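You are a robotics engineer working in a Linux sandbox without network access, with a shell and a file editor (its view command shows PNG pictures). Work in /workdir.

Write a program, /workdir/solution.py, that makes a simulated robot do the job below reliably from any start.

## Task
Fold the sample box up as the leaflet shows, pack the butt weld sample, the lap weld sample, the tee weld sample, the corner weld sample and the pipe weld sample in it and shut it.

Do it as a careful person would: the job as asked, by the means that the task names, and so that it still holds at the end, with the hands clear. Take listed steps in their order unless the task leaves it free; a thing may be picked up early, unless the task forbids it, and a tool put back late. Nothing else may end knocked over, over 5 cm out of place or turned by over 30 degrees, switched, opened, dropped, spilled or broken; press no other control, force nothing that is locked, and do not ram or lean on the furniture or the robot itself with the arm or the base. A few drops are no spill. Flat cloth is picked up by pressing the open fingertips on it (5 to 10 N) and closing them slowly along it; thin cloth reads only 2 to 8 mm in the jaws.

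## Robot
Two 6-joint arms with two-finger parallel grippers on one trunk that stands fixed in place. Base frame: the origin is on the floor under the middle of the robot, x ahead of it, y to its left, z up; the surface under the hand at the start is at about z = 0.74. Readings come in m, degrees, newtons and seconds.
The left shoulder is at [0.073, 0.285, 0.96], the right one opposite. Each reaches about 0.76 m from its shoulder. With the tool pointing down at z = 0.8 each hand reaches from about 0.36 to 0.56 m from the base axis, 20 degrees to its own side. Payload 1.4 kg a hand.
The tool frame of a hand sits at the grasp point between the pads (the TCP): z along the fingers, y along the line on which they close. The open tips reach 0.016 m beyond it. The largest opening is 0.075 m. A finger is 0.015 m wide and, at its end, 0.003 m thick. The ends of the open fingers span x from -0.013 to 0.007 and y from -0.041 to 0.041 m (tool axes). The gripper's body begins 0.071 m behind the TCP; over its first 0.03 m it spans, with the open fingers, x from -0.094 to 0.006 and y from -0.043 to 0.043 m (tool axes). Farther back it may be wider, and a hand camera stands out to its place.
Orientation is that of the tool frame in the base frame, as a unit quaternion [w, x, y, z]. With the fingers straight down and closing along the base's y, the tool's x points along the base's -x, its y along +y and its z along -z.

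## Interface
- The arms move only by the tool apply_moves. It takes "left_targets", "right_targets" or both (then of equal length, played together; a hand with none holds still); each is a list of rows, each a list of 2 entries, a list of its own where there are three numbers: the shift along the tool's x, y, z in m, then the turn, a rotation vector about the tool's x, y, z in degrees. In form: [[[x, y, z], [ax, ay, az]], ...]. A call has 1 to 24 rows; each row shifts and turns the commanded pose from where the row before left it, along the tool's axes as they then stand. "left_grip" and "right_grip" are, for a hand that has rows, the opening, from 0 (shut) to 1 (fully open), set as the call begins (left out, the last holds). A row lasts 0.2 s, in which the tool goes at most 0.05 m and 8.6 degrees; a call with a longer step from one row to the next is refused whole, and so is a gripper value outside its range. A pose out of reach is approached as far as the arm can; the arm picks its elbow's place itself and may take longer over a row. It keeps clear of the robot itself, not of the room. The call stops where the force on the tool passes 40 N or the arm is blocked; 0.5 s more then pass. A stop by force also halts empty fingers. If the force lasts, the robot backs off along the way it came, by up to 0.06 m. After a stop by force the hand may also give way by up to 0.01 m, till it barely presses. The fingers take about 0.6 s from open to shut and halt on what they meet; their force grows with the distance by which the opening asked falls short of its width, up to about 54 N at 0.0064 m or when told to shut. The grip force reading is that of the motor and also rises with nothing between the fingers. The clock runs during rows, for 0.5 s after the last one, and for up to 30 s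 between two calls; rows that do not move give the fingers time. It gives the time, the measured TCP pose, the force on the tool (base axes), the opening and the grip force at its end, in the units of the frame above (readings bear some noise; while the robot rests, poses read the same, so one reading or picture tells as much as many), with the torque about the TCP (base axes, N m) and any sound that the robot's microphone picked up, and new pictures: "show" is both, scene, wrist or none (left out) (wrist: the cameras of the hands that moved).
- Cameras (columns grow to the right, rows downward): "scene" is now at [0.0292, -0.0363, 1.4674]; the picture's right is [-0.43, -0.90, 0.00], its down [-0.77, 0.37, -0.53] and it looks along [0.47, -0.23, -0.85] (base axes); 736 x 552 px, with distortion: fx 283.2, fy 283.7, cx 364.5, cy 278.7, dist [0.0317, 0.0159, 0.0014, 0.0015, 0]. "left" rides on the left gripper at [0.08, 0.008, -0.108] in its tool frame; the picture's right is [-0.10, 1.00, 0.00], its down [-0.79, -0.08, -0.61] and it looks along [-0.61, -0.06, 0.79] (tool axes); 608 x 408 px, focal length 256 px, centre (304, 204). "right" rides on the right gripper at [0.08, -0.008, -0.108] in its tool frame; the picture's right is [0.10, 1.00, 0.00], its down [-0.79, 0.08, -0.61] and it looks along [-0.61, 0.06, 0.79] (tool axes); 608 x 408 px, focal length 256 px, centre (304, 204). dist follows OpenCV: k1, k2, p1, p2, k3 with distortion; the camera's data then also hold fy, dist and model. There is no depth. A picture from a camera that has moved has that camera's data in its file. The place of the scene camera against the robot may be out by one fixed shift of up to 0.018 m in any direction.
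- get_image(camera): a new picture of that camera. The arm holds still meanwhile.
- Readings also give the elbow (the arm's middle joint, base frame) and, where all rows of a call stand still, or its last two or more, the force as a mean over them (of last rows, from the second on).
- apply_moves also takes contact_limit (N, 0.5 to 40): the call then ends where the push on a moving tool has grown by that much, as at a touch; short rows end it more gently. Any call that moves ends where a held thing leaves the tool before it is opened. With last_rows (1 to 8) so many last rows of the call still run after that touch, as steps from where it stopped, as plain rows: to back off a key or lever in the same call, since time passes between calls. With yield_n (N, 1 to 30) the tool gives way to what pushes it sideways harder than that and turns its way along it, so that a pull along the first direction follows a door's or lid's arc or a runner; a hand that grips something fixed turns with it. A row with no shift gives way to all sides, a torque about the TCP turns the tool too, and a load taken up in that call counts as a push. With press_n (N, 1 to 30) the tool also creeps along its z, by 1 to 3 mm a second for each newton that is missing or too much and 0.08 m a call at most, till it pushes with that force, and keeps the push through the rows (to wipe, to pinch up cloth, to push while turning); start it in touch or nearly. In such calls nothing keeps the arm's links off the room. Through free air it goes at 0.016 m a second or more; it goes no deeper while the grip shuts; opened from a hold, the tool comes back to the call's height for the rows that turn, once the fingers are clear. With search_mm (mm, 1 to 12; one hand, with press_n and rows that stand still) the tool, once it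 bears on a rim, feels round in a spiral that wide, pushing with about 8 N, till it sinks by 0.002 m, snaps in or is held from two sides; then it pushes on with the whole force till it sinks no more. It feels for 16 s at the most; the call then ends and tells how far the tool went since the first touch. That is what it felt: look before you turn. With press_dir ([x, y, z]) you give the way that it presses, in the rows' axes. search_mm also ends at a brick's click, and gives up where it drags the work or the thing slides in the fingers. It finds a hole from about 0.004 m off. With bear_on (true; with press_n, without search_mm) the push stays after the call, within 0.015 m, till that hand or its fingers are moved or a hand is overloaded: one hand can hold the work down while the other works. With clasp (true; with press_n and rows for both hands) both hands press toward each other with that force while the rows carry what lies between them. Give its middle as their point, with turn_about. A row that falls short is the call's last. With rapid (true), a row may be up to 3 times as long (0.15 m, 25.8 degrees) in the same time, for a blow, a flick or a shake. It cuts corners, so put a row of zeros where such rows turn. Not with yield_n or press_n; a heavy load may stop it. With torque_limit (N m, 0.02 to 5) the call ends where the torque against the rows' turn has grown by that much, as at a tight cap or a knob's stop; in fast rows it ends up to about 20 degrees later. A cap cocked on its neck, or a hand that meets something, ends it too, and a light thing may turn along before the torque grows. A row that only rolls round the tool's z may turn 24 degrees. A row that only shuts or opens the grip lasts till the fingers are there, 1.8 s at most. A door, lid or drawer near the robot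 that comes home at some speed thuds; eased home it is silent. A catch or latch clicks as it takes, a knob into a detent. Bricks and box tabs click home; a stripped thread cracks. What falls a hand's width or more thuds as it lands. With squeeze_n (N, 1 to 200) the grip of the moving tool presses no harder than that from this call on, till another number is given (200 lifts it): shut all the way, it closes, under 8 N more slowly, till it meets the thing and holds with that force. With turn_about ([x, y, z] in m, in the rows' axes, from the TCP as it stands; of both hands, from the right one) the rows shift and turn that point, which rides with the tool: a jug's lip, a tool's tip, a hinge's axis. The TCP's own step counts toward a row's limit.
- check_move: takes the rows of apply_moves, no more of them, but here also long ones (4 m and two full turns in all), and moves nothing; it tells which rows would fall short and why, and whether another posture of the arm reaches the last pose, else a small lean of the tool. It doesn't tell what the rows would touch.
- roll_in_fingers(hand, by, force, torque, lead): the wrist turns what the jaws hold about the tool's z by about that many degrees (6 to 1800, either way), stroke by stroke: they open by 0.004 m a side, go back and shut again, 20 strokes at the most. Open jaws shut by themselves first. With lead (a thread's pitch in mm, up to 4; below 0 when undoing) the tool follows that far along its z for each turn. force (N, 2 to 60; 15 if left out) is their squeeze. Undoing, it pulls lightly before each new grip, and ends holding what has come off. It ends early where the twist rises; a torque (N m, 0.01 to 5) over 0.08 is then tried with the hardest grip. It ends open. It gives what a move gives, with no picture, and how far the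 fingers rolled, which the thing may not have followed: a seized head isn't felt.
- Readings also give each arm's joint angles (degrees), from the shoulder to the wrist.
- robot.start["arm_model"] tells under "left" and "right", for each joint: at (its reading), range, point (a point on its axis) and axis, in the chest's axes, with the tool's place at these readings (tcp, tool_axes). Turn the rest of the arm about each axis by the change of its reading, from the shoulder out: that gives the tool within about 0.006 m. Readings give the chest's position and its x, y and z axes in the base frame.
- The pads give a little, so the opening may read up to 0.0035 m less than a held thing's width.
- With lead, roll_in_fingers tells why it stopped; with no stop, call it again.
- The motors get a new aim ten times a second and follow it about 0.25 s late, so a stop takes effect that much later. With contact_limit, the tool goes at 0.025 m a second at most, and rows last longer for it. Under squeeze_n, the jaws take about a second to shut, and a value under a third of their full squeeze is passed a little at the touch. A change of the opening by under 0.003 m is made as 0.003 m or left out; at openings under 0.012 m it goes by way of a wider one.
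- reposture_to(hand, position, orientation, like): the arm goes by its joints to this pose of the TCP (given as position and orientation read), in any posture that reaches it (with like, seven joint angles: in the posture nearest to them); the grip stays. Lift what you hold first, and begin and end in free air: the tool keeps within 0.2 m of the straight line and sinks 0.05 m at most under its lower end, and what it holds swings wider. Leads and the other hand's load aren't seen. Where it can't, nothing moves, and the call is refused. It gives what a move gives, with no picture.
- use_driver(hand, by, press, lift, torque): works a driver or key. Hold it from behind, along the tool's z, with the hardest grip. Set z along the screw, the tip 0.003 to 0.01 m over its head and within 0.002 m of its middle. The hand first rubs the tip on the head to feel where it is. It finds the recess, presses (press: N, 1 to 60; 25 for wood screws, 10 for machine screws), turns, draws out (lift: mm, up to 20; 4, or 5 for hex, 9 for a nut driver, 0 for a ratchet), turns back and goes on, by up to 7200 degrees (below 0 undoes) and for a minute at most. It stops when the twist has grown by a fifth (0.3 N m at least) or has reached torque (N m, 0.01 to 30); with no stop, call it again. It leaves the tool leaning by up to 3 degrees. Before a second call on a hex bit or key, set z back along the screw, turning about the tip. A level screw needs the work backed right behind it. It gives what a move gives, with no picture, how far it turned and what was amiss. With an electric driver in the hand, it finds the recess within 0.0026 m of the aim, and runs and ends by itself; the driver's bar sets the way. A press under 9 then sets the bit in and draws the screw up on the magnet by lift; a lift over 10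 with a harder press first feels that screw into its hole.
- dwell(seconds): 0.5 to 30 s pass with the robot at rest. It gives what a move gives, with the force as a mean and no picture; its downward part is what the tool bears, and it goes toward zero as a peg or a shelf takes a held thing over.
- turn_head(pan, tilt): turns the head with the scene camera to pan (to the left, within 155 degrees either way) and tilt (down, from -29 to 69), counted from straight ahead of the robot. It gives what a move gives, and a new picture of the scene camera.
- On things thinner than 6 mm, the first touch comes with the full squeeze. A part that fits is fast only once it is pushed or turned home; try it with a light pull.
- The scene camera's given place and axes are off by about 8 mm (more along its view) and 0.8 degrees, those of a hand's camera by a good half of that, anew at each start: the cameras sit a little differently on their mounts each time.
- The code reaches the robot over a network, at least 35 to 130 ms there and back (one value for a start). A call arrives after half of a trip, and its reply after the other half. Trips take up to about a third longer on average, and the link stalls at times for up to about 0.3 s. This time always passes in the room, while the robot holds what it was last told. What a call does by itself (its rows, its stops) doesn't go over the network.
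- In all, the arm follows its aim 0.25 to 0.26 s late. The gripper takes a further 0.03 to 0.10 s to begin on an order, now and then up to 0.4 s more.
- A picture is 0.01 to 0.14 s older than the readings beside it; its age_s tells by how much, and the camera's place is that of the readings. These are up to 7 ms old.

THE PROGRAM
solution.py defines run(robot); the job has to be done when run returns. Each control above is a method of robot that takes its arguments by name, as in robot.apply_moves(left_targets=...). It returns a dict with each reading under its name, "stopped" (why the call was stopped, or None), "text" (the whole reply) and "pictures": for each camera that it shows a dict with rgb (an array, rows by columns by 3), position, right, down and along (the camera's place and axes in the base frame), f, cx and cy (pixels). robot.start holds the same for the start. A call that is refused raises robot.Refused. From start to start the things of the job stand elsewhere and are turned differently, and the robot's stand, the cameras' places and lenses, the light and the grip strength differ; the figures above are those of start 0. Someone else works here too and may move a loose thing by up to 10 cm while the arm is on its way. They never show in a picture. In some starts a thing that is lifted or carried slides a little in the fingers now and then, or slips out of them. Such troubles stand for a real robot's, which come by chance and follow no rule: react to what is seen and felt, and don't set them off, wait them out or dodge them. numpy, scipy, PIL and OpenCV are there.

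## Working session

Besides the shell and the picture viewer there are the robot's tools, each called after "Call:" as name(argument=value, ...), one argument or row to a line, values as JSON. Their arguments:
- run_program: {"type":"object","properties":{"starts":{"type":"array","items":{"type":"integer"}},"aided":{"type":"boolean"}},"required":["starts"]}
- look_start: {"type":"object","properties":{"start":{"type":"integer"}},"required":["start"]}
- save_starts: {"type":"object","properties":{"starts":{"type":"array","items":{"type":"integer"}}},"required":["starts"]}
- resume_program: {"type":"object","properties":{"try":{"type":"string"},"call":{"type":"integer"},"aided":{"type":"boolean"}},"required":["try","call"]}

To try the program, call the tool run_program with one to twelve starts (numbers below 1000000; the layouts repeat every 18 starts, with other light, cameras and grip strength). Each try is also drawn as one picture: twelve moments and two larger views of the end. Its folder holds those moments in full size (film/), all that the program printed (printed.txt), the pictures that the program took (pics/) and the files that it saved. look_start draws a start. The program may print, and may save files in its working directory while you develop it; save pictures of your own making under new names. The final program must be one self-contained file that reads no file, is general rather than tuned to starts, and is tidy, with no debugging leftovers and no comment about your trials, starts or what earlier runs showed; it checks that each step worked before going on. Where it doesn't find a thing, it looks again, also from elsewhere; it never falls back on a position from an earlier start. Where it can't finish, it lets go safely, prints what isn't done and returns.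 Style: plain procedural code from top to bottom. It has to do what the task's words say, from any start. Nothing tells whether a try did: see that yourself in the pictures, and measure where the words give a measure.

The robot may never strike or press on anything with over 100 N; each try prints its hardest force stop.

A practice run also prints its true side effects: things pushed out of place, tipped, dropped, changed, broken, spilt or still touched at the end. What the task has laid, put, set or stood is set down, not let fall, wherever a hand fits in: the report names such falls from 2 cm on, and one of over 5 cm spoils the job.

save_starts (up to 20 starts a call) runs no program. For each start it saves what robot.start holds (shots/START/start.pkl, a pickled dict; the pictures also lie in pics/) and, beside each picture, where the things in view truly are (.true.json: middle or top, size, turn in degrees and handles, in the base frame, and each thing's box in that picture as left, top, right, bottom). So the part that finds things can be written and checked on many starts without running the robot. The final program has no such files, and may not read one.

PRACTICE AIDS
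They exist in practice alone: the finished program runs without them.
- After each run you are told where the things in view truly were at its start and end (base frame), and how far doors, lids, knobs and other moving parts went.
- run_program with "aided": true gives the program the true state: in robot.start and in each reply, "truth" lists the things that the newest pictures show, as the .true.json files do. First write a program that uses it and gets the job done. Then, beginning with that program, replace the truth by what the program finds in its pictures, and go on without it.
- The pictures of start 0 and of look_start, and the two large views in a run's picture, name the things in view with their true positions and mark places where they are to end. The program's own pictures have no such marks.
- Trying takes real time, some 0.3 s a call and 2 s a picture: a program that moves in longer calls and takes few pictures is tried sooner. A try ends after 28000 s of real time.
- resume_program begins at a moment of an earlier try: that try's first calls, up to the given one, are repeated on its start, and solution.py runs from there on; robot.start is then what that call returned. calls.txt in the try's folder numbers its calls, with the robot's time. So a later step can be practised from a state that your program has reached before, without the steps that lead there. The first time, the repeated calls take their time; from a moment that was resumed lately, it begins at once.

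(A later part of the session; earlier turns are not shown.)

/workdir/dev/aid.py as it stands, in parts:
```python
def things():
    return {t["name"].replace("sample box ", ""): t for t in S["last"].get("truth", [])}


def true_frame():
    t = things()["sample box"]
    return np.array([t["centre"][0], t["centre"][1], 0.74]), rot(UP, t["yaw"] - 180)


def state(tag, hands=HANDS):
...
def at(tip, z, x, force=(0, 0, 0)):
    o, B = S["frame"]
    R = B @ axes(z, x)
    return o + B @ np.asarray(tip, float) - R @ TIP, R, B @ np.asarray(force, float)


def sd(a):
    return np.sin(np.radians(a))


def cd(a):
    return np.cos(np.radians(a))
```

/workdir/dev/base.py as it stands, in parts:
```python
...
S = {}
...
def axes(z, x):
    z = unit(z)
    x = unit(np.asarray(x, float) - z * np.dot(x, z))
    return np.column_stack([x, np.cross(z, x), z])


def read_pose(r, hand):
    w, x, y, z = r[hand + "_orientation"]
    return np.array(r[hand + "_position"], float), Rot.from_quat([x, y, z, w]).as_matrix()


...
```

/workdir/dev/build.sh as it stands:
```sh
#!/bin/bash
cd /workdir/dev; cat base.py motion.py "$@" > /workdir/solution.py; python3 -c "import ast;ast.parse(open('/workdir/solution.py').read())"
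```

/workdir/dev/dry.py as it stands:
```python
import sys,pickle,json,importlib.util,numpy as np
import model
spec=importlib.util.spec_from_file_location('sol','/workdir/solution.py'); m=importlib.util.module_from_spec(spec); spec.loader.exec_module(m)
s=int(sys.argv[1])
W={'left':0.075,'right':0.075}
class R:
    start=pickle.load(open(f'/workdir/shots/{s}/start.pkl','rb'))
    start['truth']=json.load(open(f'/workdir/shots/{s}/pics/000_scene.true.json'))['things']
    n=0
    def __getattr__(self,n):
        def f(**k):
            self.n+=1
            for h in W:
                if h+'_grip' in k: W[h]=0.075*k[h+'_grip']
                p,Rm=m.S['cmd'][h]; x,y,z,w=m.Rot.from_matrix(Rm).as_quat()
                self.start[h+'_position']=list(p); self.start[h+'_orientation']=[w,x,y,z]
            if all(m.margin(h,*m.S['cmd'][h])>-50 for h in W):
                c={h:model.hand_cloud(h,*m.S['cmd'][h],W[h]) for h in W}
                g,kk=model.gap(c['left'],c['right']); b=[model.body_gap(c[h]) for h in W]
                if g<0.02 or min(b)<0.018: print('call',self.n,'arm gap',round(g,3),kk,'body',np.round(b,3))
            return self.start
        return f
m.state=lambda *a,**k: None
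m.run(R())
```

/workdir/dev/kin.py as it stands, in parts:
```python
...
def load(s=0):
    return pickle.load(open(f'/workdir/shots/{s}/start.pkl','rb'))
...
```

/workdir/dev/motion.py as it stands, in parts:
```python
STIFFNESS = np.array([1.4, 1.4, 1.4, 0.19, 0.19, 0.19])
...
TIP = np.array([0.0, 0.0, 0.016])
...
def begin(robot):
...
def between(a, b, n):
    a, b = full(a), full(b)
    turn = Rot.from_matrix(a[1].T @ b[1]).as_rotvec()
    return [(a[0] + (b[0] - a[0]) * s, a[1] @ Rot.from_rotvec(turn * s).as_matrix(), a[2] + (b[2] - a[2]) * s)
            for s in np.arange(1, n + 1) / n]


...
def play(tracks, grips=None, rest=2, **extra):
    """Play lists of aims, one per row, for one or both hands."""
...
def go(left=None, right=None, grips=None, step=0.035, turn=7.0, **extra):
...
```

```bash
cd /workdir/dev; cat > e3.py <<'EOF'


def run(robot):
    begin(robot)
    S['frame']=true_frame()
    D=[0,0,-1]
    ZL=[0,-sd(40),-cd(40)]; XL=[-1,0,0]
    go(left=at([0.0,-0.1,0.12],D,[-1,0,0]), right=at([0.0,-0.4,0.12],D,[-1,0,0]),grips={'left':0,'right':0})
    go(left=at([0.0,-0.17,0.03],ZL,XL),show='both')
    go(left=[at([0.0,-0.17,0.004],ZL,XL),at([0.0,-0.17,0.003],ZL,XL,[0,0,-15])],step=0.01); state('hold',['left'])
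    off=np.array([0,-0.03,0])
    def P(v,z,F=(0,0,0),b=7):
        p,R,F=at([0.0,v,z],[0,sd(b),-cd(b)],[-1,0,0],F)
        return p-R@off,R,F
    def rep(tag):
        p,R=read_pose(S['last'],'right'); T=things()
        print(tag,'flap',T.get('lid flap',{}).get('now'),'lid',T.get('lid',{}).get('now'),np.round(1000*S['frame'][1].T@(p+R@(TIP+off)-S['frame'][0]),1)[1:],np.round(S['frame'][1].T@S['last']['right_wrist_force'],1)[1:],np.round(np.degrees(np.arcsin((S['frame'][1].T@R)[1,2])),1))
    go(right=P(-0.313,0.04),grips={'right':0.8},show='scene')
    go(right=[P(-0.313,0.005),P(-0.313,-0.001,[0,0,-1])],step=0.008); rep('down')
    go(right=P(-0.303,-0.001,[0,7,-1]),step=0.002); rep('push')
    for z in (2,5,8,11,14,17,20,23,26,29):
        go(right=P(-0.303,z/1000,[0,7,1]),step=0.002,rest=4); rep(z)
    go(right=P(-0.31,0.025),step=0.005,show='both'); rep('released')
EOF
./build.sh aid.py e3.py; python3 dry.py 7 | grep -v flap | head -20
```

```text
(no output)
```

Call:
run_program(
  starts=[7],
  aided=true,
)

```text
start 7: the program ran to its end; ended at 33 s after 17 calls; force stops 0; side effects: lab box lid is still touched; picture: runs/014_start7/film.png
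truly, at the start (base frame, m): sample box middle [0.303, 0.183, 0.741], turned -168.0 degrees; butt weld sample middle [0.345, -0.37, 0.748], turned -83.0 degrees; sample box inside top [0.303, 0.182, 0.743], turned -168.0 degrees; lap weld sample middle [0.507, -0.355, 0.758], turned 0.0 degrees; tee weld sample middle [0.548, -0.153, 0.752], turned -82.0 degrees; corner weld sample middle [0.468, -0.18, 0.752], turned -24.0 degrees; pipe weld sample middle [0.685, -0.207, 0.752], turned -168.0 degrees; sample box right back ear middle [0.208, 0.061, 0.741], turned to 0.0 degrees (shut 90.0, open 0.0); sample box back wall middle [0.324, 0.085, 0.741], turned to -0.0 degrees (shut 90.0, open 0.0); sample box right lid wing middle [0.239, -0.034, 0.741], turned to 0.0 degrees (shut 90.0, open 0.0); sample box lid middle [0.343, -0.009, 0.741], turned to 0.0 degrees (shut 90.0, open 0.0); sample box right side middle [0.187, 0.159, 0.741], turned to 0.0 degrees (shut 90.0, open 0.0); sample box lid flap middle [0.362, -0.098, 0.741], turned to 0.0 degrees (shut 90.0, open 0.0); sample box left back ear middle [0.439, 0.11, 0.741], turned to 0.0 degrees (shut 90.0, open 0.0); sample box left lid wing middle [0.449, 0.01, 0.741], turned to 0.0 degrees (shut 90.0, open 0.0); sample box left side middle [0.418, 0.208, 0.741], turned to -0.0 degrees (shut 90.0, open 0.0)
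truly, at the end (base frame, m): sample box middle [0.303, 0.181, 0.742], turned -168.0 degrees; butt weld sample middle [0.345, -0.37, 0.748], turned -83.0 degrees; sample box inside top [0.304, 0.18, 0.743], turned -168.0 degrees; lap weld sample middle [0.507, -0.355, 0.758], turned 0.0 degrees; tee weld sample middle [0.548, -0.153, 0.752], turned -82.0 degrees; corner weld sample middle [0.468, -0.18, 0.752], turned -24.0 degrees; pipe weld sample middle [0.685, -0.207, 0.752], turned -168.0 degrees; sample box lid flap middle [0.363, -0.1, 0.741], turned to 0.0 degrees (shut 90.0, open 0.0); sample box lid middle [0.344, -0.011, 0.741], turned to 0.1 degrees (shut 90.0, open 0.0); sample box back wall middle [0.324, 0.083, 0.741], turned to -0.1 degrees (shut 90.0, open 0.0); sample box right lid wing middle [0.24, -0.036, 0.742], turned to 0.2 degrees (shut 90.0, open 0.0); sample box left lid wing middle [0.449, 0.008, 0.742], turned to 0.2 degrees (shut 90.0, open 0.0); sample box right back ear middle [0.209, 0.059, 0.742], turned to -0.0 degrees (shut 90.0, open 0.0); sample box left back ear middle [0.44, 0.108, 0.742], turned to -0.0 degrees (shut 90.0, open 0.0); sample box right side middle [0.188, 0.157, 0.742], turned to -0.0 degrees (shut 90.0, open 0.0); sample box left side middle [0.419, 0.206, 0.742], turned to 0.0 degrees (shut 90.0, open 0.0)
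truly, parts that move: sample box right back ear turns from 90 (shut) to 0 (open) degrees: 0 at the start, 0 to 0 on the way, -0 at the end; sample box back wall turns from 90 (shut) to 0 (open) degrees: -0 at the start, -0.1 to -0 on the way, -0.1 at the end; sample box right lid wing turns from 90 (shut) to 0 (open) degrees: 0 at the start, 0 to 0.2 on the way, 0.2 at the end; sample box lid turns from 90 (shut) to 0 (open) degrees: 0 at the start, 0 to 0.1 on the way, 0.1 at the end; sample box right side turns from 90 (shut) to 0 (open) degrees: 0 at the start, 0 to 0 on the way, -0 at the end; sample box lid flap turns from 90 (shut) to 0 (open) degrees: 0 at the start, 0 to 11.1 on the way, 0 at the end; sample box left back ear turns from 90 (shut) to 0 (open) degrees: 0 at the start, 0 to 0 on the way, -0 at the end; sample box left lid wing turns from 90 (shut) to 0 (open) degrees: 0 at the start, 0 to 0.2 on the way, 0.2 at the end
[hold] t=7.1 box=[-0. -2.  1.] yaw=-168 tilt=0 |
      l tip=[  -6.3 -166.6    6.8] aim=[   0. -170.    3.] rot=[-0.   1.9 -0.4] F=[-1.2  4.  23.6] w=0.0 m=47
down flap 0.0 lid 0.1 [-313.4   -0.7] [0.3 4.9] 6.6
push flap -0.0 lid 0.1 [-302.4   -0.3] [-8.4  2.7] 7.5
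2 flap 0.2 lid 0.1 [-302.4    1.4] [-8.  -1.7] 7.6
5 flap 1.1 lid 0.1 [-302.4    2. ] [-9.  -0.9] 7.5
8 flap 3.9 lid 0.1 [-302.3    4.4] [-7.9 -1.9] 7.6
11 flap 8.3 lid 0.1 [-302.2    7.8] [-6.7 -2.6] 7.5
14 flap 11.1 lid 0.1 [-302.   10.] [-6.7 -2.8] 7.5
17 flap 0.0 lid 0.1 [-267.3   24.1] [ 0.9 -0.8] 13.9
20 flap 0.0 lid 0.1 [-266.6   24.9] [-0.7 -0.7] 14.0
23 flap 0.0 lid 0.1 [-266.    26.7] [ 0.3 -1.8] 14.1
26 flap 0.0 lid 0.1 [-266.3   29.1] [-0.5 -1.2] 14.1
29 flap 0.0 lid 0.1 [-265.9   32.3] [-0.3 -1. ] 14.1
released flap 0.0 lid 0.1 [-312.1   23.8] [0.7 0.6] 6.9
```

```bash
cd /workdir; ls; ls dev runs | head -80; cat dev/base.py dev/motion.py dev/aid.py dev/e3.py
```

```text
dev
pics
runs
shots
solution.py
start0
v
dev:
aid.py
base.py
build.sh
dry.py
e1.py
e2.py
e3.py
e4.py
kin.py
model.py
motion.py
p.sh
t.py
top.py

runs:
002_start0
003_start13
004_start5
005_start10
006_start1
007_start2
008_start1
009_start1
010_start0
010_start10
011_start1
012_start7
013_start7
014_start7
import numpy as np
import cv2
from scipy.spatial.transform import Rotation as Rot

np.set_printoptions(precision=4, suppress=True, linewidth=200)
HANDS = ("left", "right")
S = {}
UP = np.array([0.0, 0.0, 1.0])


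def unit(v):
    v = np.asarray(v, float)
    return v / np.linalg.norm(v)


def rot(axis, deg):
    return Rot.from_rotvec(unit(axis) * np.radians(deg)).as_matrix()


def axes(z, x):
    z = unit(z)
    x = unit(np.asarray(x, float) - z * np.dot(x, z))
    return np.column_stack([x, np.cross(z, x), z])


def read_pose(r, hand):
    w, x, y, z = r[hand + "_orientation"]
    return np.array(r[hand + "_position"], float), Rot.from_quat([x, y, z, w]).as_matrix()


def joints_for(hand, p, R):
    """Joint angles (base, shoulder, elbow, pitch, yaw, roll) for a pose, or None."""
    w = np.asarray(p) - 0.1663 * R[:, 2] - 0.044 * R[:, 0] - [0.06, 0.3 if hand == "left" else -0.3, 0.96]
    a = np.arctan2(w[1], w[0])
    M = rot(UP, -np.degrees(a)) @ R
    yaw = np.arcsin(np.clip(M[1, 2], -1, 1))
    pitch = np.arctan2(-M[2, 2], M[0, 2])
    if pitch < -np.pi / 2:
        pitch += 2 * np.pi
    N = (rot([0, 1, 0], np.degrees(pitch)) @ rot(UP, np.degrees(yaw))).T @ M
    roll = np.arctan2(N[1, 0], -N[2, 0])
    r = np.hypot(w[0], w[1]) - 0.02 - 0.074 * np.cos(pitch)
    h = w[2] + 0.074 * np.sin(pitch)
    l1, l2 = 0.264, np.hypot(0.245, 0.06)
    c = (r * r + h * h - l1 * l1 - l2 * l2) / (2 * l1 * l2)
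    if abs(c) > 1:
        return None
    bend = np.arccos(c)
    shoulder = np.arctan2(r, h) - np.arctan2(l2 * np.sin(bend), l1 + l2 * np.cos(bend))
    elbow = bend + np.arctan2(0.06, 0.245)
    return np.degrees([a, shoulder, elbow, pitch - shoulder - elbow + np.pi / 2, yaw, roll])


def margin(hand, p, R):
    q = joints_for(hand, p, R)
    if q is None:
        return -99.0
    return min(118 - q[1], q[1] + 88, 175 - q[2], q[2] - 20, 88 - abs(q[3]), 88 - abs(q[4]), 118 - abs(q[5]))


def ray(cam, px):
    px = np.asarray(px, float).reshape(-1, 2)
    K = np.array([[cam["f"], 0, cam["cx"]], [0, cam.get("fy", cam["f"]), cam["cy"]], [0, 0, 1.0]])
    n = cv2.undistortPoints(px.reshape(-1, 1, 2), K, np.asarray(cam.get("dist", np.zeros(5)), float)).reshape(-1, 2)
    return n[:, :1] * cam["right"] + n[:, 1:] * cam["down"] + cam["along"]


def on_plane(cam, px, z):
    d = ray(cam, px)
    return cam["position"] + d * ((z - cam["position"][2]) / d[:, 2:])


def project(cam, pts):
    q = (np.asarray(pts, float).reshape(-1, 3) - cam["position"]) @ np.column_stack([cam["right"], cam["down"], cam["along"]])
    z = np.maximum(q[:, 2], 1e-3)
    x, y = q[:, 0] / z, q[:, 1] / z
    if "dist" in cam:
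        k1, k2, p1, p2, k3 = cam["dist"]
        r2 = x * x + y * y
        g = 1 + r2 * (k1 + r2 * (k2 + r2 * k3))
        x, y = x * g + 2 * p1 * x * y + p2 * (r2 + 2 * x * x), y * g + p1 * (r2 + 2 * y * y) + 2 * p2 * x * y
    return np.column_stack([cam["cx"] + cam["f"] * x, cam["cy"] + cam.get("fy", cam["f"]) * y])


def chain(hand, q):
    """Pose of the TCP and the 6 x 6 Jacobian (per radian) at these joint angles."""
    p, R = np.array([0.06, 0.3 if hand == "left" else -0.3, 0.96]), np.eye(3)
    steps = [([0, 0, 0], UP, q[0]), ([0.02, 0, 0], [0, 1, 0], q[1]), ([0, 0, 0.264], [0, 1, 0], q[2] - 90),
             ([0.245, 0, 0.06], [0, 1, 0], q[3]), ([0.074, 0, 0], UP, q[4]), ([0, 0, 0], [1, 0, 0], q[5])]
    joints = []
    for shift, axis, angle in steps:
        p = p + R @ shift
        joints.append((p, R @ axis))
        R = R @ rot(axis, angle)
    p = p + R @ [0.1663, 0, -0.044]
    J = np.array([np.r_[np.cross(a, p - o), a] for o, a in joints]).T
    return p, R @ np.array([[0, 0, 1.0], [0, 1, 0], [-1, 0, 0]]), J


STIFFNESS = np.array([1.4, 1.4, 1.4, 0.19, 0.19, 0.19])
STICTION = np.array([0.38, 1.08, 0.8, 0.6, 0.6, 0.58])
TIP = np.array([0.0, 0.0, 0.016])
NO_FORCE = np.zeros(3)


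def begin(robot):
    S["robot"] = robot
    S["last"] = robot.start
    for key in ("cmd", "aim", "lead", "balance", "bias"):
        S[key] = {}
    for hand in HANDS:
        resync(hand)


def resync(hand):
    p, R = read_pose(S["last"], hand)
    S["cmd"][hand] = (p, R)
    S["aim"][hand] = (p, R, NO_FORCE)
    S["balance"][hand] = joints_for(hand, p, R)
    S["lead"][hand] = np.zeros(6)
    S["bias"][hand] = np.zeros(6)


def full(pose):
    return np.asarray(pose[0], float), pose[1], np.asarray(pose[2], float) if len(pose) > 2 else NO_FORCE


def between(a, b, n):
    a, b = full(a), full(b)
    turn = Rot.from_matrix(a[1].T @ b[1]).as_rotvec()
    return [(a[0] + (b[0] - a[0]) * s, a[1] @ Rot.from_rotvec(turn * s).as_matrix(), a[2] + (b[2] - a[2]) * s)
            for s in np.arange(1, n + 1) / n]


def rows_needed(a, b, step, turn):
    angle = np.degrees(Rot.from_matrix(a[1].T @ b[1]).magnitude())
    return max(1, int(np.ceil(max(np.linalg.norm(b[0] - a[0]) / step, angle / turn))))


def command_for(hand, p, R, force):
    """The pose to command so that the soft, sticky joints bring the tool to p, R, pushing with force at its tip."""
    q = joints_for(hand, p, R)
    J = chain(hand, q)[2]
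    balance = q + J.T @ np.r_[force, np.cross(R @ TIP, force)] / STIFFNESS
    S["lead"][hand] = np.clip(S["lead"][hand] + (balance - S["balance"][hand]) / 0.12, -1, 1)
    S["balance"][hand] = balance
    return chain(hand, balance + STICTION * S["lead"][hand] + S["bias"][hand])[:2]


def play(tracks, grips=None, rest=2, **extra):
    """Play lists of aims, one per row, for one or both hands."""
    poses = {h: [] for h in tracks}
    now = dict(S["cmd"])
    for k in range(max(len(t) for t in tracks.values())):
        to = {h: command_for(h, *t[min(k, len(t) - 1)]) for h, t in tracks.items()}
        n = max(rows_needed(now[h], to[h], 0.048, 8.4) for h in tracks)
        for h in tracks:
            poses[h] += between(now[h], to[h], n)
        now.update(to)
    for h in tracks:
        poses[h] += poses[h][-1:] * rest
        S["aim"][h] = tracks[h][-1]
    n = max(len(t) for t in poses.values())
    for first in range(0, n, 24):
        args = dict(extra)
        if first + 24 < n:
            args.pop("show", None)
        for hand, track in poses.items():
            rows = []
            for p, R, _ in track[first:first + 24]:
                p0, R0 = S["cmd"][hand]
                if margin(hand, p, R) < 0:
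                    print("!! out of reach", hand, p, joints_for(hand, p, R))
                rows.append([(R0.T @ (p - p0)).tolist(), np.degrees(Rot.from_matrix(R0.T @ R).as_rotvec()).tolist()])
                S["cmd"][hand] = (p, R)
            args[hand + "_targets"] = rows
            if grips and hand in grips and first == 0:
                args[hand + "_grip"] = float(grips[hand])
        S["last"] = r = S["robot"].apply_moves(**args)
        S.setdefault("log", []).append((dict(S["cmd"]), dict(S["aim"]), {k: v for k, v in r.items() if k != "pictures"}))
        if r["stopped"] or "out of reach" in r["text"]:
            print("!!", r["stopped"], [l for l in r["text"].split("\n") if "out of reach" in l])
            for hand in tracks:
                resync(hand)
            break
    return r


def go(left=None, right=None, grips=None, step=0.035, turn=7.0, **extra):
    goals = {h: [g] if isinstance(g, tuple) else g for h, g in (("left", left), ("right", right)) if g is not None}
    tracks = {h: [] for h in goals}
    now = {h: S["aim"][h] for h in goals}
    for k in range(max(len(g) for g in goals.values())):
        to = {h: full(g[min(k, len(g) - 1)]) for h, g in goals.items()}
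        n = max(max(rows_needed(now[h], to[h], step, turn), int(np.linalg.norm(to[h][2] - now[h][2]) / 3)) for h in goals)
        for h in goals:
            tracks[h] += between(now[h], to[h], n)
        now = to
    return play(tracks, grips, **extra)


DOWN = axes([0, 0, -1], [-1, 0, 0])


def things():
    return {t["name"].replace("sample box ", ""): t for t in S["last"].get("truth", [])}


def true_frame():
    t = things()["sample box"]
    return np.array([t["centre"][0], t["centre"][1], 0.74]), rot(UP, t["yaw"] - 180)


def state(tag, hands=HANDS):
    r = S["last"]
    T = things()
    out = f"[{tag}] t={r['time_s']}" + (f" STOP={r['stopped']}" if r['stopped'] else "")
    if "sample box" in T:
        b = T["sample box"]
        out += f" box={np.round(1000 * S['frame'][1].T @ (b['centre'] - S['frame'][0]))} yaw={b['yaw']:.0f} tilt={b['tilt']} |"
    out += " ".join(f" {''.join(w[0] for w in n.split()) if n!='lid' else 'lid'}={t['now']:.0f}" for n, t in sorted(T.items()) if "now" in t and abs(t['now']) > 0.7 and 'case' not in n)
    for line in r["text"].split("\n"):
        if not line.startswith(("time_s", "left_", "right_", "chest", "head", "left joints allow", "right joints allow")):
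            out += " || " + line
    o, B = S["frame"]
    for h in hands:
        p, R = read_pose(r, h)
        cp, cR, _ = S["aim"][h]
        tip = B.T @ (p + R @ TIP - o)
        ctip = B.T @ (cp + cR @ TIP - o)
        out += f"\n      {h[0]} tip={np.round(tip * 1000, 1)} aim={np.round(ctip * 1000)} rot={np.round(B.T @ np.degrees(Rot.from_matrix(R @ cR.T).as_rotvec()), 1)} F={np.round(B.T @ r[h + '_wrist_force'], 1)} w={r[h + '_width']} m={margin(h, cp, cR):.0f}"
    print(out)




def at(tip, z, x, force=(0, 0, 0)):
    o, B = S["frame"]
    R = B @ axes(z, x)
    return o + B @ np.asarray(tip, float) - R @ TIP, R, B @ np.asarray(force, float)


def sd(a):
    return np.sin(np.radians(a))


def cd(a):
    return np.cos(np.radians(a))


def run(robot):
    begin(robot)
    S['frame']=true_frame()
    D=[0,0,-1]
    ZL=[0,-sd(40),-cd(40)]; XL=[-1,0,0]
    go(left=at([0.0,-0.1,0.12],D,[-1,0,0]), right=at([0.0,-0.4,0.12],D,[-1,0,0]),grips={'left':0,'right':0})
    go(left=at([0.0,-0.17,0.03],ZL,XL),show='both')
    go(left=[at([0.0,-0.17,0.004],ZL,XL),at([0.0,-0.17,0.003],ZL,XL,[0,0,-15])],step=0.01); state('hold',['left'])
    off=np.array([0,-0.03,0])
    def P(v,z,F=(0,0,0),b=7):
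        p,R,F=at([0.0,v,z],[0,sd(b),-cd(b)],[-1,0,0],F)
        return p-R@off,R,F
    def rep(tag):
        p,R=read_pose(S['last'],'right'); T=things()
        print(tag,'flap',T.get('lid flap',{}).get('now'),'lid',T.get('lid',{}).get('now'),np.round(1000*S['frame'][1].T@(p+R@(TIP+off)-S['frame'][0]),1)[1:],np.round(S['frame'][1].T@S['last']['right_wrist_force'],1)[1:],np.round(np.degrees(np.arcsin((S['frame'][1].T@R)[1,2])),1))
    go(right=P(-0.313,0.04),grips={'right':0.8},show='scene')
    go(right=[P(-0.313,0.005),P(-0.313,-0.001,[0,0,-1])],step=0.008); rep('down')
    go(right=P(-0.303,-0.001,[0,7,-1]),step=0.002); rep('push')
    for z in (2,5,8,11,14,17,20,23,26,29):
        go(right=P(-0.303,z/1000,[0,7,1]),step=0.002,rest=4); rep(z)
    go(right=P(-0.31,0.025),step=0.005,show='both'); rep('released')
```

View /workdir/start0/pics/000_scene.png

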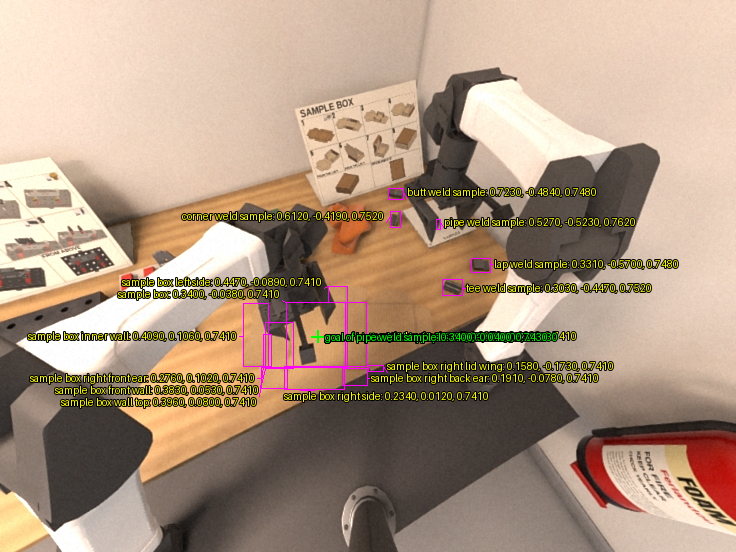

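```bash
cd /workdir; ls v runs/014_start7 runs/014_start7/*; cat dev/model.py dev/dry.py; python3 -c "
import json
d=json.load(open([__import__('glob').glob('shots/7/**/*scene.true.json',recursive=True)][0][0]))
for t in d if isinstance(d,list) else d.get('things',d): print(t)
"
```

```text
runs/014_start7/calls.txt
runs/014_start7/film.png
runs/014_start7/printed.txt
runs/014_start7/solution.py

runs/014_start7:
calls.txt
film
film.png
pics
printed.txt
solution.py

runs/014_start7/film:
00_0s.png
01_4s.png
02_4s.png
03_9s.png
04_15s.png
05_21s.png
06_21s.png
07_26s.png
08_32s.png
09_33s.png
10_33s.png
11_33s.png

runs/014_start7/pics:
000_left.json
000_left.png
000_right.json
000_right.png
000_scene.json
000_scene.png
002_left.json
002_left.png
002_scene.json
002_scene.png
004_scene.json
004_scene.png
021_right.json
021_right.png
021_scene.json
021_scene.png

v:
a.png
b.png
c.png
m0.png
m1.png
m2.png
from base import *
def arm_points(hand,p,R):
    q=joints_for(hand,p,R)
    a,sh,el,pi_,yaw,roll=np.radians(q)
    b=np.array([0.06,0.3 if hand=='left' else -0.3,0.96]); e=np.array([np.cos(a),np.sin(a),0])
    s=b+0.02*e; E=s+0.264*(np.sin(sh)*e+np.cos(sh)*UP)
    W=p-0.1663*R[:,2]-0.044*R[:,0]
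    pit=pi_+sh+el-np.pi/2
    d=np.cos(pit)*e-np.sin(pit)*UP; n=np.sin(pit)*e+np.cos(pit)*UP
    return s,E,W-0.074*d,W,d,n

from scipy.spatial.distance import cdist
def _finger(sign,w):
    pts=[]
    for z,x0,t in [(0.016,-0.009,0.003),(0.006,-0.019,0.005),(-0.004,-0.029,0.0075),(-0.014,-0.039,0.010),(-0.024,-0.048,0.013),(-0.034,-0.058,0.016),(-0.044,-0.07,0.02),(-0.055,-0.092,0.026),(-0.071,-0.092,0.026)]:
        for x in np.linspace(x0,0.005,max(2,int((0.005-x0)/0.01)+1)):
            for y in (0,t): pts.append([x,sign*(w/2+y),z,0])
    return pts
def hand_cloud(hand,p,R,w=0.075):
    pts=_finger(1,w)+_finger(-1,w)
    for z in (-0.075,-0.095):
        for x in np.linspace(-0.094,0.006,9):
            for y in np.linspace(-0.047,0.047,9): pts.append([x,y,z,0])
    for z in np.arange(-0.11,-0.2,-0.02): pts.append([-0.044,0,z,0.03])
    s=0.008 if hand=='left' else -0.008
    pts.append([0.08,s,-0.108,0.022])
    for x in np.arange(-0.01,0.07,0.012): pts.append([x,s*(x+0.044)/0.124,-0.108,0.006])
    pts=np.array(pts); pts[:,:3]=p+pts[:,:3]@R.T
    sh,E,P,W,d,n=arm_points(hand,p,R)
    ex=[np.r_[W+n*t,r] for t,r in ((0.0,0.032),(0.03,0.036),(0.055,0.042))]+[np.r_[P,0.04],np.r_[(P+W)/2+0.03*n,0.035]]
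    ex+=[np.r_[P+(E-P)*t,0.04] for t in np.linspace(0.1,1,8)]
    return np.vstack([pts,ex])
def gap(a,b):
    D=cdist(a[:,:3],b[:,:3])-a[:,3:]-b[:,3]
    return D.min(),np.unravel_index(D.argmin(),D.shape)
def body_gap(c):
    dx=c[:,0]-0.15; dz=c[:,2]-0.86
    return (np.where((dx>0)&(dz>0),np.hypot(dx,dz),np.maximum(dx,dz))-c[:,3]).min()
import sys,pickle,json,importlib.util,numpy as np
import model
spec=importlib.util.spec_from_file_location('sol','/workdir/solution.py'); m=importlib.util.module_from_spec(spec); spec.loader.exec_module(m)
s=int(sys.argv[1])
W={'left':0.075,'right':0.075}
class R:
    start=pickle.load(open(f'/workdir/shots/{s}/start.pkl','rb'))
    start['truth']=json.load(open(f'/workdir/shots/{s}/pics/000_scene.true.json'))['things']
    n=0
    def __getattr__(self,n):
        def f(**k):
            self.n+=1
            for h in W:
                if h+'_grip' in k: W[h]=0.075*k[h+'_grip']
                p,Rm=m.S['cmd'][h]; x,y,z,w=m.Rot.from_matrix(Rm).as_quat()
                self.start[h+'_position']=list(p); self.start[h+'_orientation']=[w,x,y,z]
            if all(m.margin(h,*m.S['cmd'][h])>-50 for h in W):
                c={h:model.hand_cloud(h,*m.S['cmd'][h],W[h]) for h in W}
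                g,kk=model.gap(c['left'],c['right']); b=[model.body_gap(c[h]) for h in W]
                if g<0.02 or min(b)<0.018: print('call',self.n,'arm gap',round(g,3),kk,'body',np.round(b,3))
            return self.start
        return f
m.state=lambda *a,**k: None
m.run(R())
{'name': 'sample box', 'centre': [0.303, 0.183, 0.741], 'size': [0.183, 0.148, 0.003], 'yaw': -168.0, 'tilt': 0, 'foot_top_z': [0.74, 0.743], 'box': [235, 288, 309, 367]}
{'name': 'butt weld sample', 'centre': [0.345, -0.37, 0.748], 'size': [0.028, 0.05, 0.016], 'yaw': -83.0, 'tilt': 0, 'foot_top_z': [0.74, 0.756], 'box': [447, 254, 465, 272]}
{'name': 'sample box inside', 'top': [0.303, 0.182, 0.743], 'size': [0.156, 0.111], 'yaw': -168.0}
{'name': 'lap weld sample', 'centre': [0.507, -0.355, 0.758], 'size': [0.036, 0.048, 0.016], 'yaw': 0.0, 'tilt': 0, 'foot_top_z': [0.75, 0.766], 'box': [430, 215, 440, 227]}
{'name': 'tee weld sample', 'centre': [0.548, -0.153, 0.752], 'size': [0.05, 0.036, 0.024], 'yaw': -82.0, 'tilt': 0, 'foot_top_z': [0.74, 0.764], 'box': [358, 219, 377, 234]}
{'name': 'corner weld sample', 'centre': [0.468, -0.18, 0.752], 'size': [0.05, 0.028, 0.024], 'yaw': -24.0, 'tilt': 0, 'foot_top_z': [0.74, 0.764], 'box': [377, 233, 388, 252]}
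{'name': 'pipe weld sample', 'centre': [0.685, -0.207, 0.752], 'size': [0.034, 0.034, 0.024], 'yaw': -168.0, 'tilt': 0, 'foot_top_z': [0.74, 0.764], 'box': [368, 185, 378, 197]}
{'name': 'sample box right back ear', 'centre': [0.208, 0.061, 0.741], 'handles': [[0.217, 0.04, 0.741]], 'moves': 'turns', 'axis': [-0.98, -0.21, 0.0], 'pivot': [0.201, 0.09, 0.741], 'now': 0.0, 'shut_open': [90.0, 0.0], 'box': [308, 331, 335, 353]}
{'name': 'sample box back wall', 'centre': [0.324, 0.085, 0.741], 'moves': 'turns', 'axis': [-0.98, -0.21, 0.0], 'pivot': [0.318, 0.111, 0.741], 'now': -0.0, 'shut_open': [90.0, 0.0], 'box': [290, 276, 328, 340]}
{'name': 'sample box right lid wing', 'centre': [0.239, -0.034, 0.741], 'handles': [[0.225, -0.05, 0.741]], 'moves': 'turns', 'axis': [-0.21, 0.98, 0.0], 'pivot': [0.258, -0.027, 0.741], 'now': 0.0, 'shut_open': [90.0, 0.0], 'box': [329, 309, 372, 335]}
{'name': 'sample box lid', 'centre': [0.343, -0.009, 0.741], 'moves': 'turns', 'axis': [-0.98, -0.21, 0.0], 'pivot': [0.329, 0.059, 0.741], 'now': 0.0, 'shut_open': [90.0, 0.0], 'box': [304, 259, 373, 329]}
{'name': 'sample box right side', 'centre': [0.187, 0.159, 0.741], 'moves': 'turns', 'axis': [-0.21, 0.98, 0.0], 'pivot': [0.213, 0.164, 0.741], 'now': 0.0, 'shut_open': [90.0, 0.0], 'box': [255, 340, 312, 368]}
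{'name': 'sample box lid flap', 'centre': [0.362, -0.098, 0.741], 'handles': [[0.365, -0.112, 0.741]], 'moves': 'turns', 'axis': [-0.98, -0.21, 0.0], 'pivot': [0.358, -0.076, 0.741], 'now': 0.0, 'shut_open': [90.0, 0.0], 'box': [347, 258, 384, 306]}
{'name': 'sample box left back ear', 'centre': [0.439, 0.11, 0.741], 'handles': [[0.433, 0.085, 0.741]], 'moves': 'turns', 'axis': [-0.98, -0.21, 0.0], 'pivot': [0.434, 0.139, 0.741], 'now': 0.0, 'shut_open': [90.0, 0.0]}
{'name': 'sample box left lid wing', 'centre': [0.449, 0.01, 0.741], 'handles': [[0.468, 0.001, 0.741]], 'moves': 'turns', 'axis': [0.21, -0.98, 0.0], 'pivot': [0.428, 0.009, 0.741], 'now': 0.0, 'shut_open': [90.0, 0.0], 'box': [305, 253, 344, 276]}
{'name': 'sample box left side', 'centre': [0.418, 0.208, 0.741], 'moves': 'turns', 'axis': [0.21, -0.98, 0.0], 'pivot': [0.392, 0.202, 0.741], 'now': -0.0, 'shut_open': [90.0, 0.0], 'box': [232, 276, 276, 305]}
```

```bash
cd /workdir/dev && python3 - <<'E'
s=open('motion.py').read()
s=s.replace("NO_FORCE = np.zeros(3)","NO_FORCE = np.zeros(6)")
s=s.replace("balance = q + J.T @ np.r_[force, np.cross(R @ TIP, force)] / STIFFNESS","balance = q + J.T @ force / STIFFNESS")
s=s.replace("np.linalg.norm(to[h][2] - now[h][2]) / 3)","np.linalg.norm(to[h][2][:3] - now[h][2][:3]) / 3)")
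open('motion.py','w').write(s)
s=open('aid.py').read()
a=s.index("def at("); b=s.index("def sd(")
s=s[:a]+'''def at(tip, z, x, force=(0, 0, 0), point=TIP):
    o, B = S["frame"]
    R = B @ axes(z, x)
    F = B @ np.asarray(force, float)
    return o + B @ np.asarray(tip, float) - R @ point, R, np.r_[F, np.cross(R @ point, F)]


'''+s[b:]
open('aid.py','w').write(s)
E
cat > e5.py <<'E'

def run(robot):
    begin(robot)
    S['frame']=true_frame()
    H=0.0914; L=0.0535; d=0.012
    # tool x along -v  => tool y = z cross x
    X=[0,1,0]
    def P(phi,w,F=0,z=0.0026):
        Z=[sd(phi),0,-cd(phi)]
        R=axes(Z,X); sgn=-np.sign(R[0,1])   # inner finger side
        return at([H-d,0,z],Z,X,[0,0,-F],np.array([-0.002,sgn*(w/2+0.001),0.016]))
    go(left=P(-3,0.075,z=0.08), right=at([0.0,-0.4,0.2],[0,0,-1],[-1,0,0]),grips={'left':1},show='both')
    go(left=[P(-3,0.075,z=0.008),P(-3,0.075,4)],step=0.01); state('down',['left'])
    go(left=P(-3,0.075,14),step=0.01); state('press',['left'])
    w0=d+L-0.001
    play({'left':between(S['aim']['left'],P(-3,w0,14),5)},grips={'left':0},squeeze_n=7,rest=5,show='both'); state('closed',['left'])
    for th in (5,10,20,30,45,60,70):
        phi=np.degrees(np.arctan2(L*sd(th),d+L*cd(th)))-3; w=np.hypot(L*sd(th),d+L*cd(th))-0.001
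        go(left=P(phi,w,14),turn=4,show='scene'); state(th,['left'])
    go(left=P(phi,0.075,5),grips={'left':1},rest=5,show='both'); state('open',['left'])
    go(left=P(phi,0.075,0,z=0.1),show='both'); state('away',['left'])
    robot.dwell(seconds=5); S['last']=robot.get_image(camera='scene'); print({k:v['now'] for k,v in things().items() if 'now' in v})
E
./build.sh aid.py e5.py && python3 dry.py 7
```

```text
{'right back ear': 0.0, 'back wall': -0.0, 'right lid wing': 0.0, 'lid': 0.0, 'right side': 0.0, 'lid flap': 0.0, 'left back ear': 0.0, 'left lid wing': 0.0, 'left side': -0.0}
```

Call:
run_program(
  starts=[7],
  aided=true,
)

```text
start 7: the program ran to its end; ended at 32 s after 15 calls; force stops 0; side effects: none; picture: runs/015_start7/film.png
truly, at the start (base frame, m): sample box middle [0.303, 0.183, 0.741], turned -168.0 degrees; butt weld sample middle [0.345, -0.37, 0.748], turned -83.0 degrees; sample box inside top [0.303, 0.182, 0.743], turned -168.0 degrees; lap weld sample middle [0.507, -0.355, 0.758], turned 0.0 degrees; tee weld sample middle [0.548, -0.153, 0.752], turned -82.0 degrees; corner weld sample middle [0.468, -0.18, 0.752], turned -24.0 degrees; pipe weld sample middle [0.685, -0.207, 0.752], turned -168.0 degrees; sample box right back ear middle [0.208, 0.061, 0.741], turned to 0.0 degrees (shut 90.0, open 0.0); sample box back wall middle [0.324, 0.085, 0.741], turned to -0.0 degrees (shut 90.0, open 0.0); sample box right lid wing middle [0.239, -0.034, 0.741], turned to 0.0 degrees (shut 90.0, open 0.0); sample box lid middle [0.343, -0.009, 0.741], turned to 0.0 degrees (shut 90.0, open 0.0); sample box right side middle [0.187, 0.159, 0.741], turned to 0.0 degrees (shut 90.0, open 0.0); sample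 box lid flap middle [0.362, -0.098, 0.741], turned to 0.0 degrees (shut 90.0, open 0.0); sample box left back ear middle [0.439, 0.11, 0.741], turned to 0.0 degrees (shut 90.0, open 0.0); sample box left lid wing middle [0.449, 0.01, 0.741], turned to 0.0 degrees (shut 90.0, open 0.0); sample box left side middle [0.418, 0.208, 0.741], turned to -0.0 degrees (shut 90.0, open 0.0)
truly, at the end (base frame, m): sample box middle [0.299, 0.187, 0.741], turned -168.0 degrees; butt weld sample middle [0.345, -0.37, 0.748], turned -83.0 degrees; sample box inside top [0.299, 0.185, 0.743], turned -168.0 degrees; lap weld sample middle [0.507, -0.355, 0.758], turned 0.0 degrees; tee weld sample middle [0.548, -0.153, 0.752], turned -82.0 degrees; corner weld sample middle [0.468, -0.18, 0.752], turned -24.0 degrees; pipe weld sample middle [0.685, -0.207, 0.752], turned -168.0 degrees; locking pin middle [0.488, 0.225, 0.769], turned 0.0 degrees; sample box left side middle [0.414, 0.212, 0.742], turned to 0.2 degrees (shut 90.0, open 0.0); sample box left back ear middle [0.435, 0.114, 0.742], turned to 0.0 degrees (shut 90.0, open 0.0); sample box left front ear middle [0.392, 0.309, 0.742], turned to 0.1 degrees (shut 90.0, open 0.0); sample box back wall middle [0.32, 0.088, 0.742], turned to 0.0 degrees (shut 90.0, open 0.0); sample box front wall middle [0.277, 0.285, 0.742], turned to 0.0 degrees (shut 90.0, open 0.0); near case catch middle [0.55, 0.147, 0.77], turned to 50.0 degrees (shut 0.0, open 50.0); sample box wall top middle [0.271, 0.314, 0.742], turned to -0.0 degrees (shut 90.0, open 0.0); sample box inner wall middle [0.264, 0.343, 0.742], turned to 0.0 degrees (shut 90.0, open 0.0)
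truly, parts that move: sample box right back ear turns from 90 (shut) to 0 (open) degrees: 0 at the start, 0 to 0 on the way, 0 at the end; sample box back wall turns from 90 (shut) to 0 (open) degrees: -0 at the start, -0 to -0 on the way, 0 at the end; sample box right lid wing turns from 90 (shut) to 0 (open) degrees: 0 at the start, 0 to 0 on the way, 0 at the end; sample box lid turns from 90 (shut) to 0 (open) degrees: 0 at the start, 0 to 0 on the way, 0 at the end; sample box right side turns from 90 (shut) to 0 (open) degrees: 0 at the start, 0 to 0 on the way, 0 at the end; sample box lid flap turns from 90 (shut) to 0 (open) degrees: 0 at the start, 0 to 0 on the way, 0 at the end; sample box left back ear turns from 90 (shut) to 0 (open) degrees: 0 at the start, 0 to 0.1 on the way, 0 at the end; sample box left lid wing turns from 90 (shut) to 0 (open) degrees: 0 at the start, 0 to 0 on the way, 0 at the end
[down] t=6.5 box=[0. 0. 1.] yaw=-168 tilt=0 |
      l tip=[114.7   4.4  -1. ] aim=[118.   2.   1.] rot=[ 0.3  0.5 -0.3] F=[-1. -1.  7.] w=0.0749 m=47
[press] t=8.2 box=[0. 0. 1.] yaw=-168 tilt=0 |
      l tip=[114.7   4.4  -2.2] aim=[118.   2.   1.] rot=[ 0.3  0.5 -0.3] F=[-3.8 -0.3 15. ] w=0.0746 m=47
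[closed] t=10.8 box=[3. 0. 1.] yaw=-168 tilt=0 |
      l tip=[114.    1.6  -1.7] aim=[113.   2.   1.] rot=[-0.  -0.2 -0.4] F=[ 2.3 -0.4 11.9] w=0.0588 m=48
[5] t=12.3 box=[3. 0. 1.] yaw=-168 tilt=0 | ls=5
      l tip=[113.8   2.    0.8] aim=[113.   2.   3.] rot=[-0.1 -0.3 -0.3] F=[ 2.  -1.1 11.5] w=0.0587 m=53
[10] t=13.7 box=[3. 0. 1.] yaw=-168 tilt=0 | ls=10
      l tip=[113.5   2.    2.8] aim=[112.   2.   6.] rot=[ 0.  -0.3 -0.3] F=[ 1.5 -0.3 11.3] w=0.0585 m=58
[20] t=15.4 box=[4. 1. 1.] yaw=-169 tilt=0 |
      l tip=[108.8   1.9   5.6] aim=[111.   2.  10.] rot=[-0.2  0.1 -0.2] F=[ 1.4 -0.7  9. ] w=0.048 m=58
[30] t=17.1 box=[8. 1. 1.] yaw=-169 tilt=0 |
      l tip=[99.7  2.1  3.5] aim=[110.   2.  15.] rot=[-0.4  1.9 -0.2] F=[ 2.  -1.2  4.7] w=0.0186 m=49
[45] t=19.0 box=[4. 4. 1.] yaw=-168 tilt=0 |
      l tip=[85.5  6.5  0.8] aim=[106.   2.  20.] rot=[-0.2  5.4 -0.7] F=[ 1.6 -1.5  3.8] w=0.0001 m=38
[60] t=20.8 box=[-1.  5.  1.] yaw=-168 tilt=0 |
      l tip=[79.1  8.  -0.3] aim=[100.   2.  25.] rot=[ 0.7  6.3 -1.2] F=[ 1.6 -1.7  5.8] w=0.0001 m=30
[70] t=22.5 box=[-2.  6.  1.] yaw=-168 tilt=0 |
      l tip=[77.5  9.   0.1] aim=[96.  2. 27.] rot=[ 1.6  6.8 -2.3] F=[ 2.  -2.   4.7] w=0.0001 m=25
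[open] t=24.8 box=[-3.  5.  1.] yaw=-168 tilt=0 |
      l tip=[98.5  6.8 33.2] aim=[101.   2.  34.] rot=[1.1 0.6 0.5] F=[-0.6  1.1  0.6] w=0.0749 m=26
[away] t=26.4 box=[-3.  5.  1.] yaw=-168 tilt=0 |
      l tip=[104.3  -0.7 136.6] aim=[101.   2. 132.] rot=[-0.8 -0.3  0.1] F=[-1.1  1.  -1.2] w=0.075 m=28
{'left side': 0.2, 'left back ear': 0.0, 'left front ear': 0.1, 'back wall': 0.0, 'front wall': 0.0, 'near case catch': 50.0, 'wall top': -0.0, 'inner wall': 0.0}
```

```bash
cd /workdir; ls runs/015_start7/pics; python3 -c "
from PIL import Image
import glob
fs=sorted(glob.glob('runs/015_start7/pics/*_left.png'))
print(fs)
ims=[Image.open(f) for f in fs[1:3]]
W=Image.new('RGB',(1216,816))
W.paste(ims[0],(0,0)); W.paste(ims[1],(608,0))
W.paste(ims[1].crop((180,100,450,235)).resize((1216-400,408),Image.LANCZOS),(0,408))
W.save('v/a.png')"
```

```text
000_left.json
000_left.png
000_right.json
000_right.png
000_scene.json
000_scene.png
001_left.json
001_left.png
001_right.json
001_right.png
001_scene.json
001_scene.png
004_left.json
004_left.png
004_scene.json
004_scene.png
005_scene.json
005_scene.png
006_scene.json
006_scene.png
007_scene.json
007_scene.png
008_scene.json
008_scene.png
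009_scene.json
009_scene.png
010_scene.json
010_scene.png
011_scene.json
011_scene.png
012_left.json
012_left.png
012_scene.json
012_scene.png
013_left.json
013_left.png
013_scene.json
013_scene.png
016_scene.json
016_scene.png
['runs/015_start7/pics/000_left.png', 'runs/015_start7/pics/001_left.png', 'runs/015_start7/pics/004_left.png', 'runs/015_start7/pics/012_left.png', 'runs/015_start7/pics/013_left.png']
```

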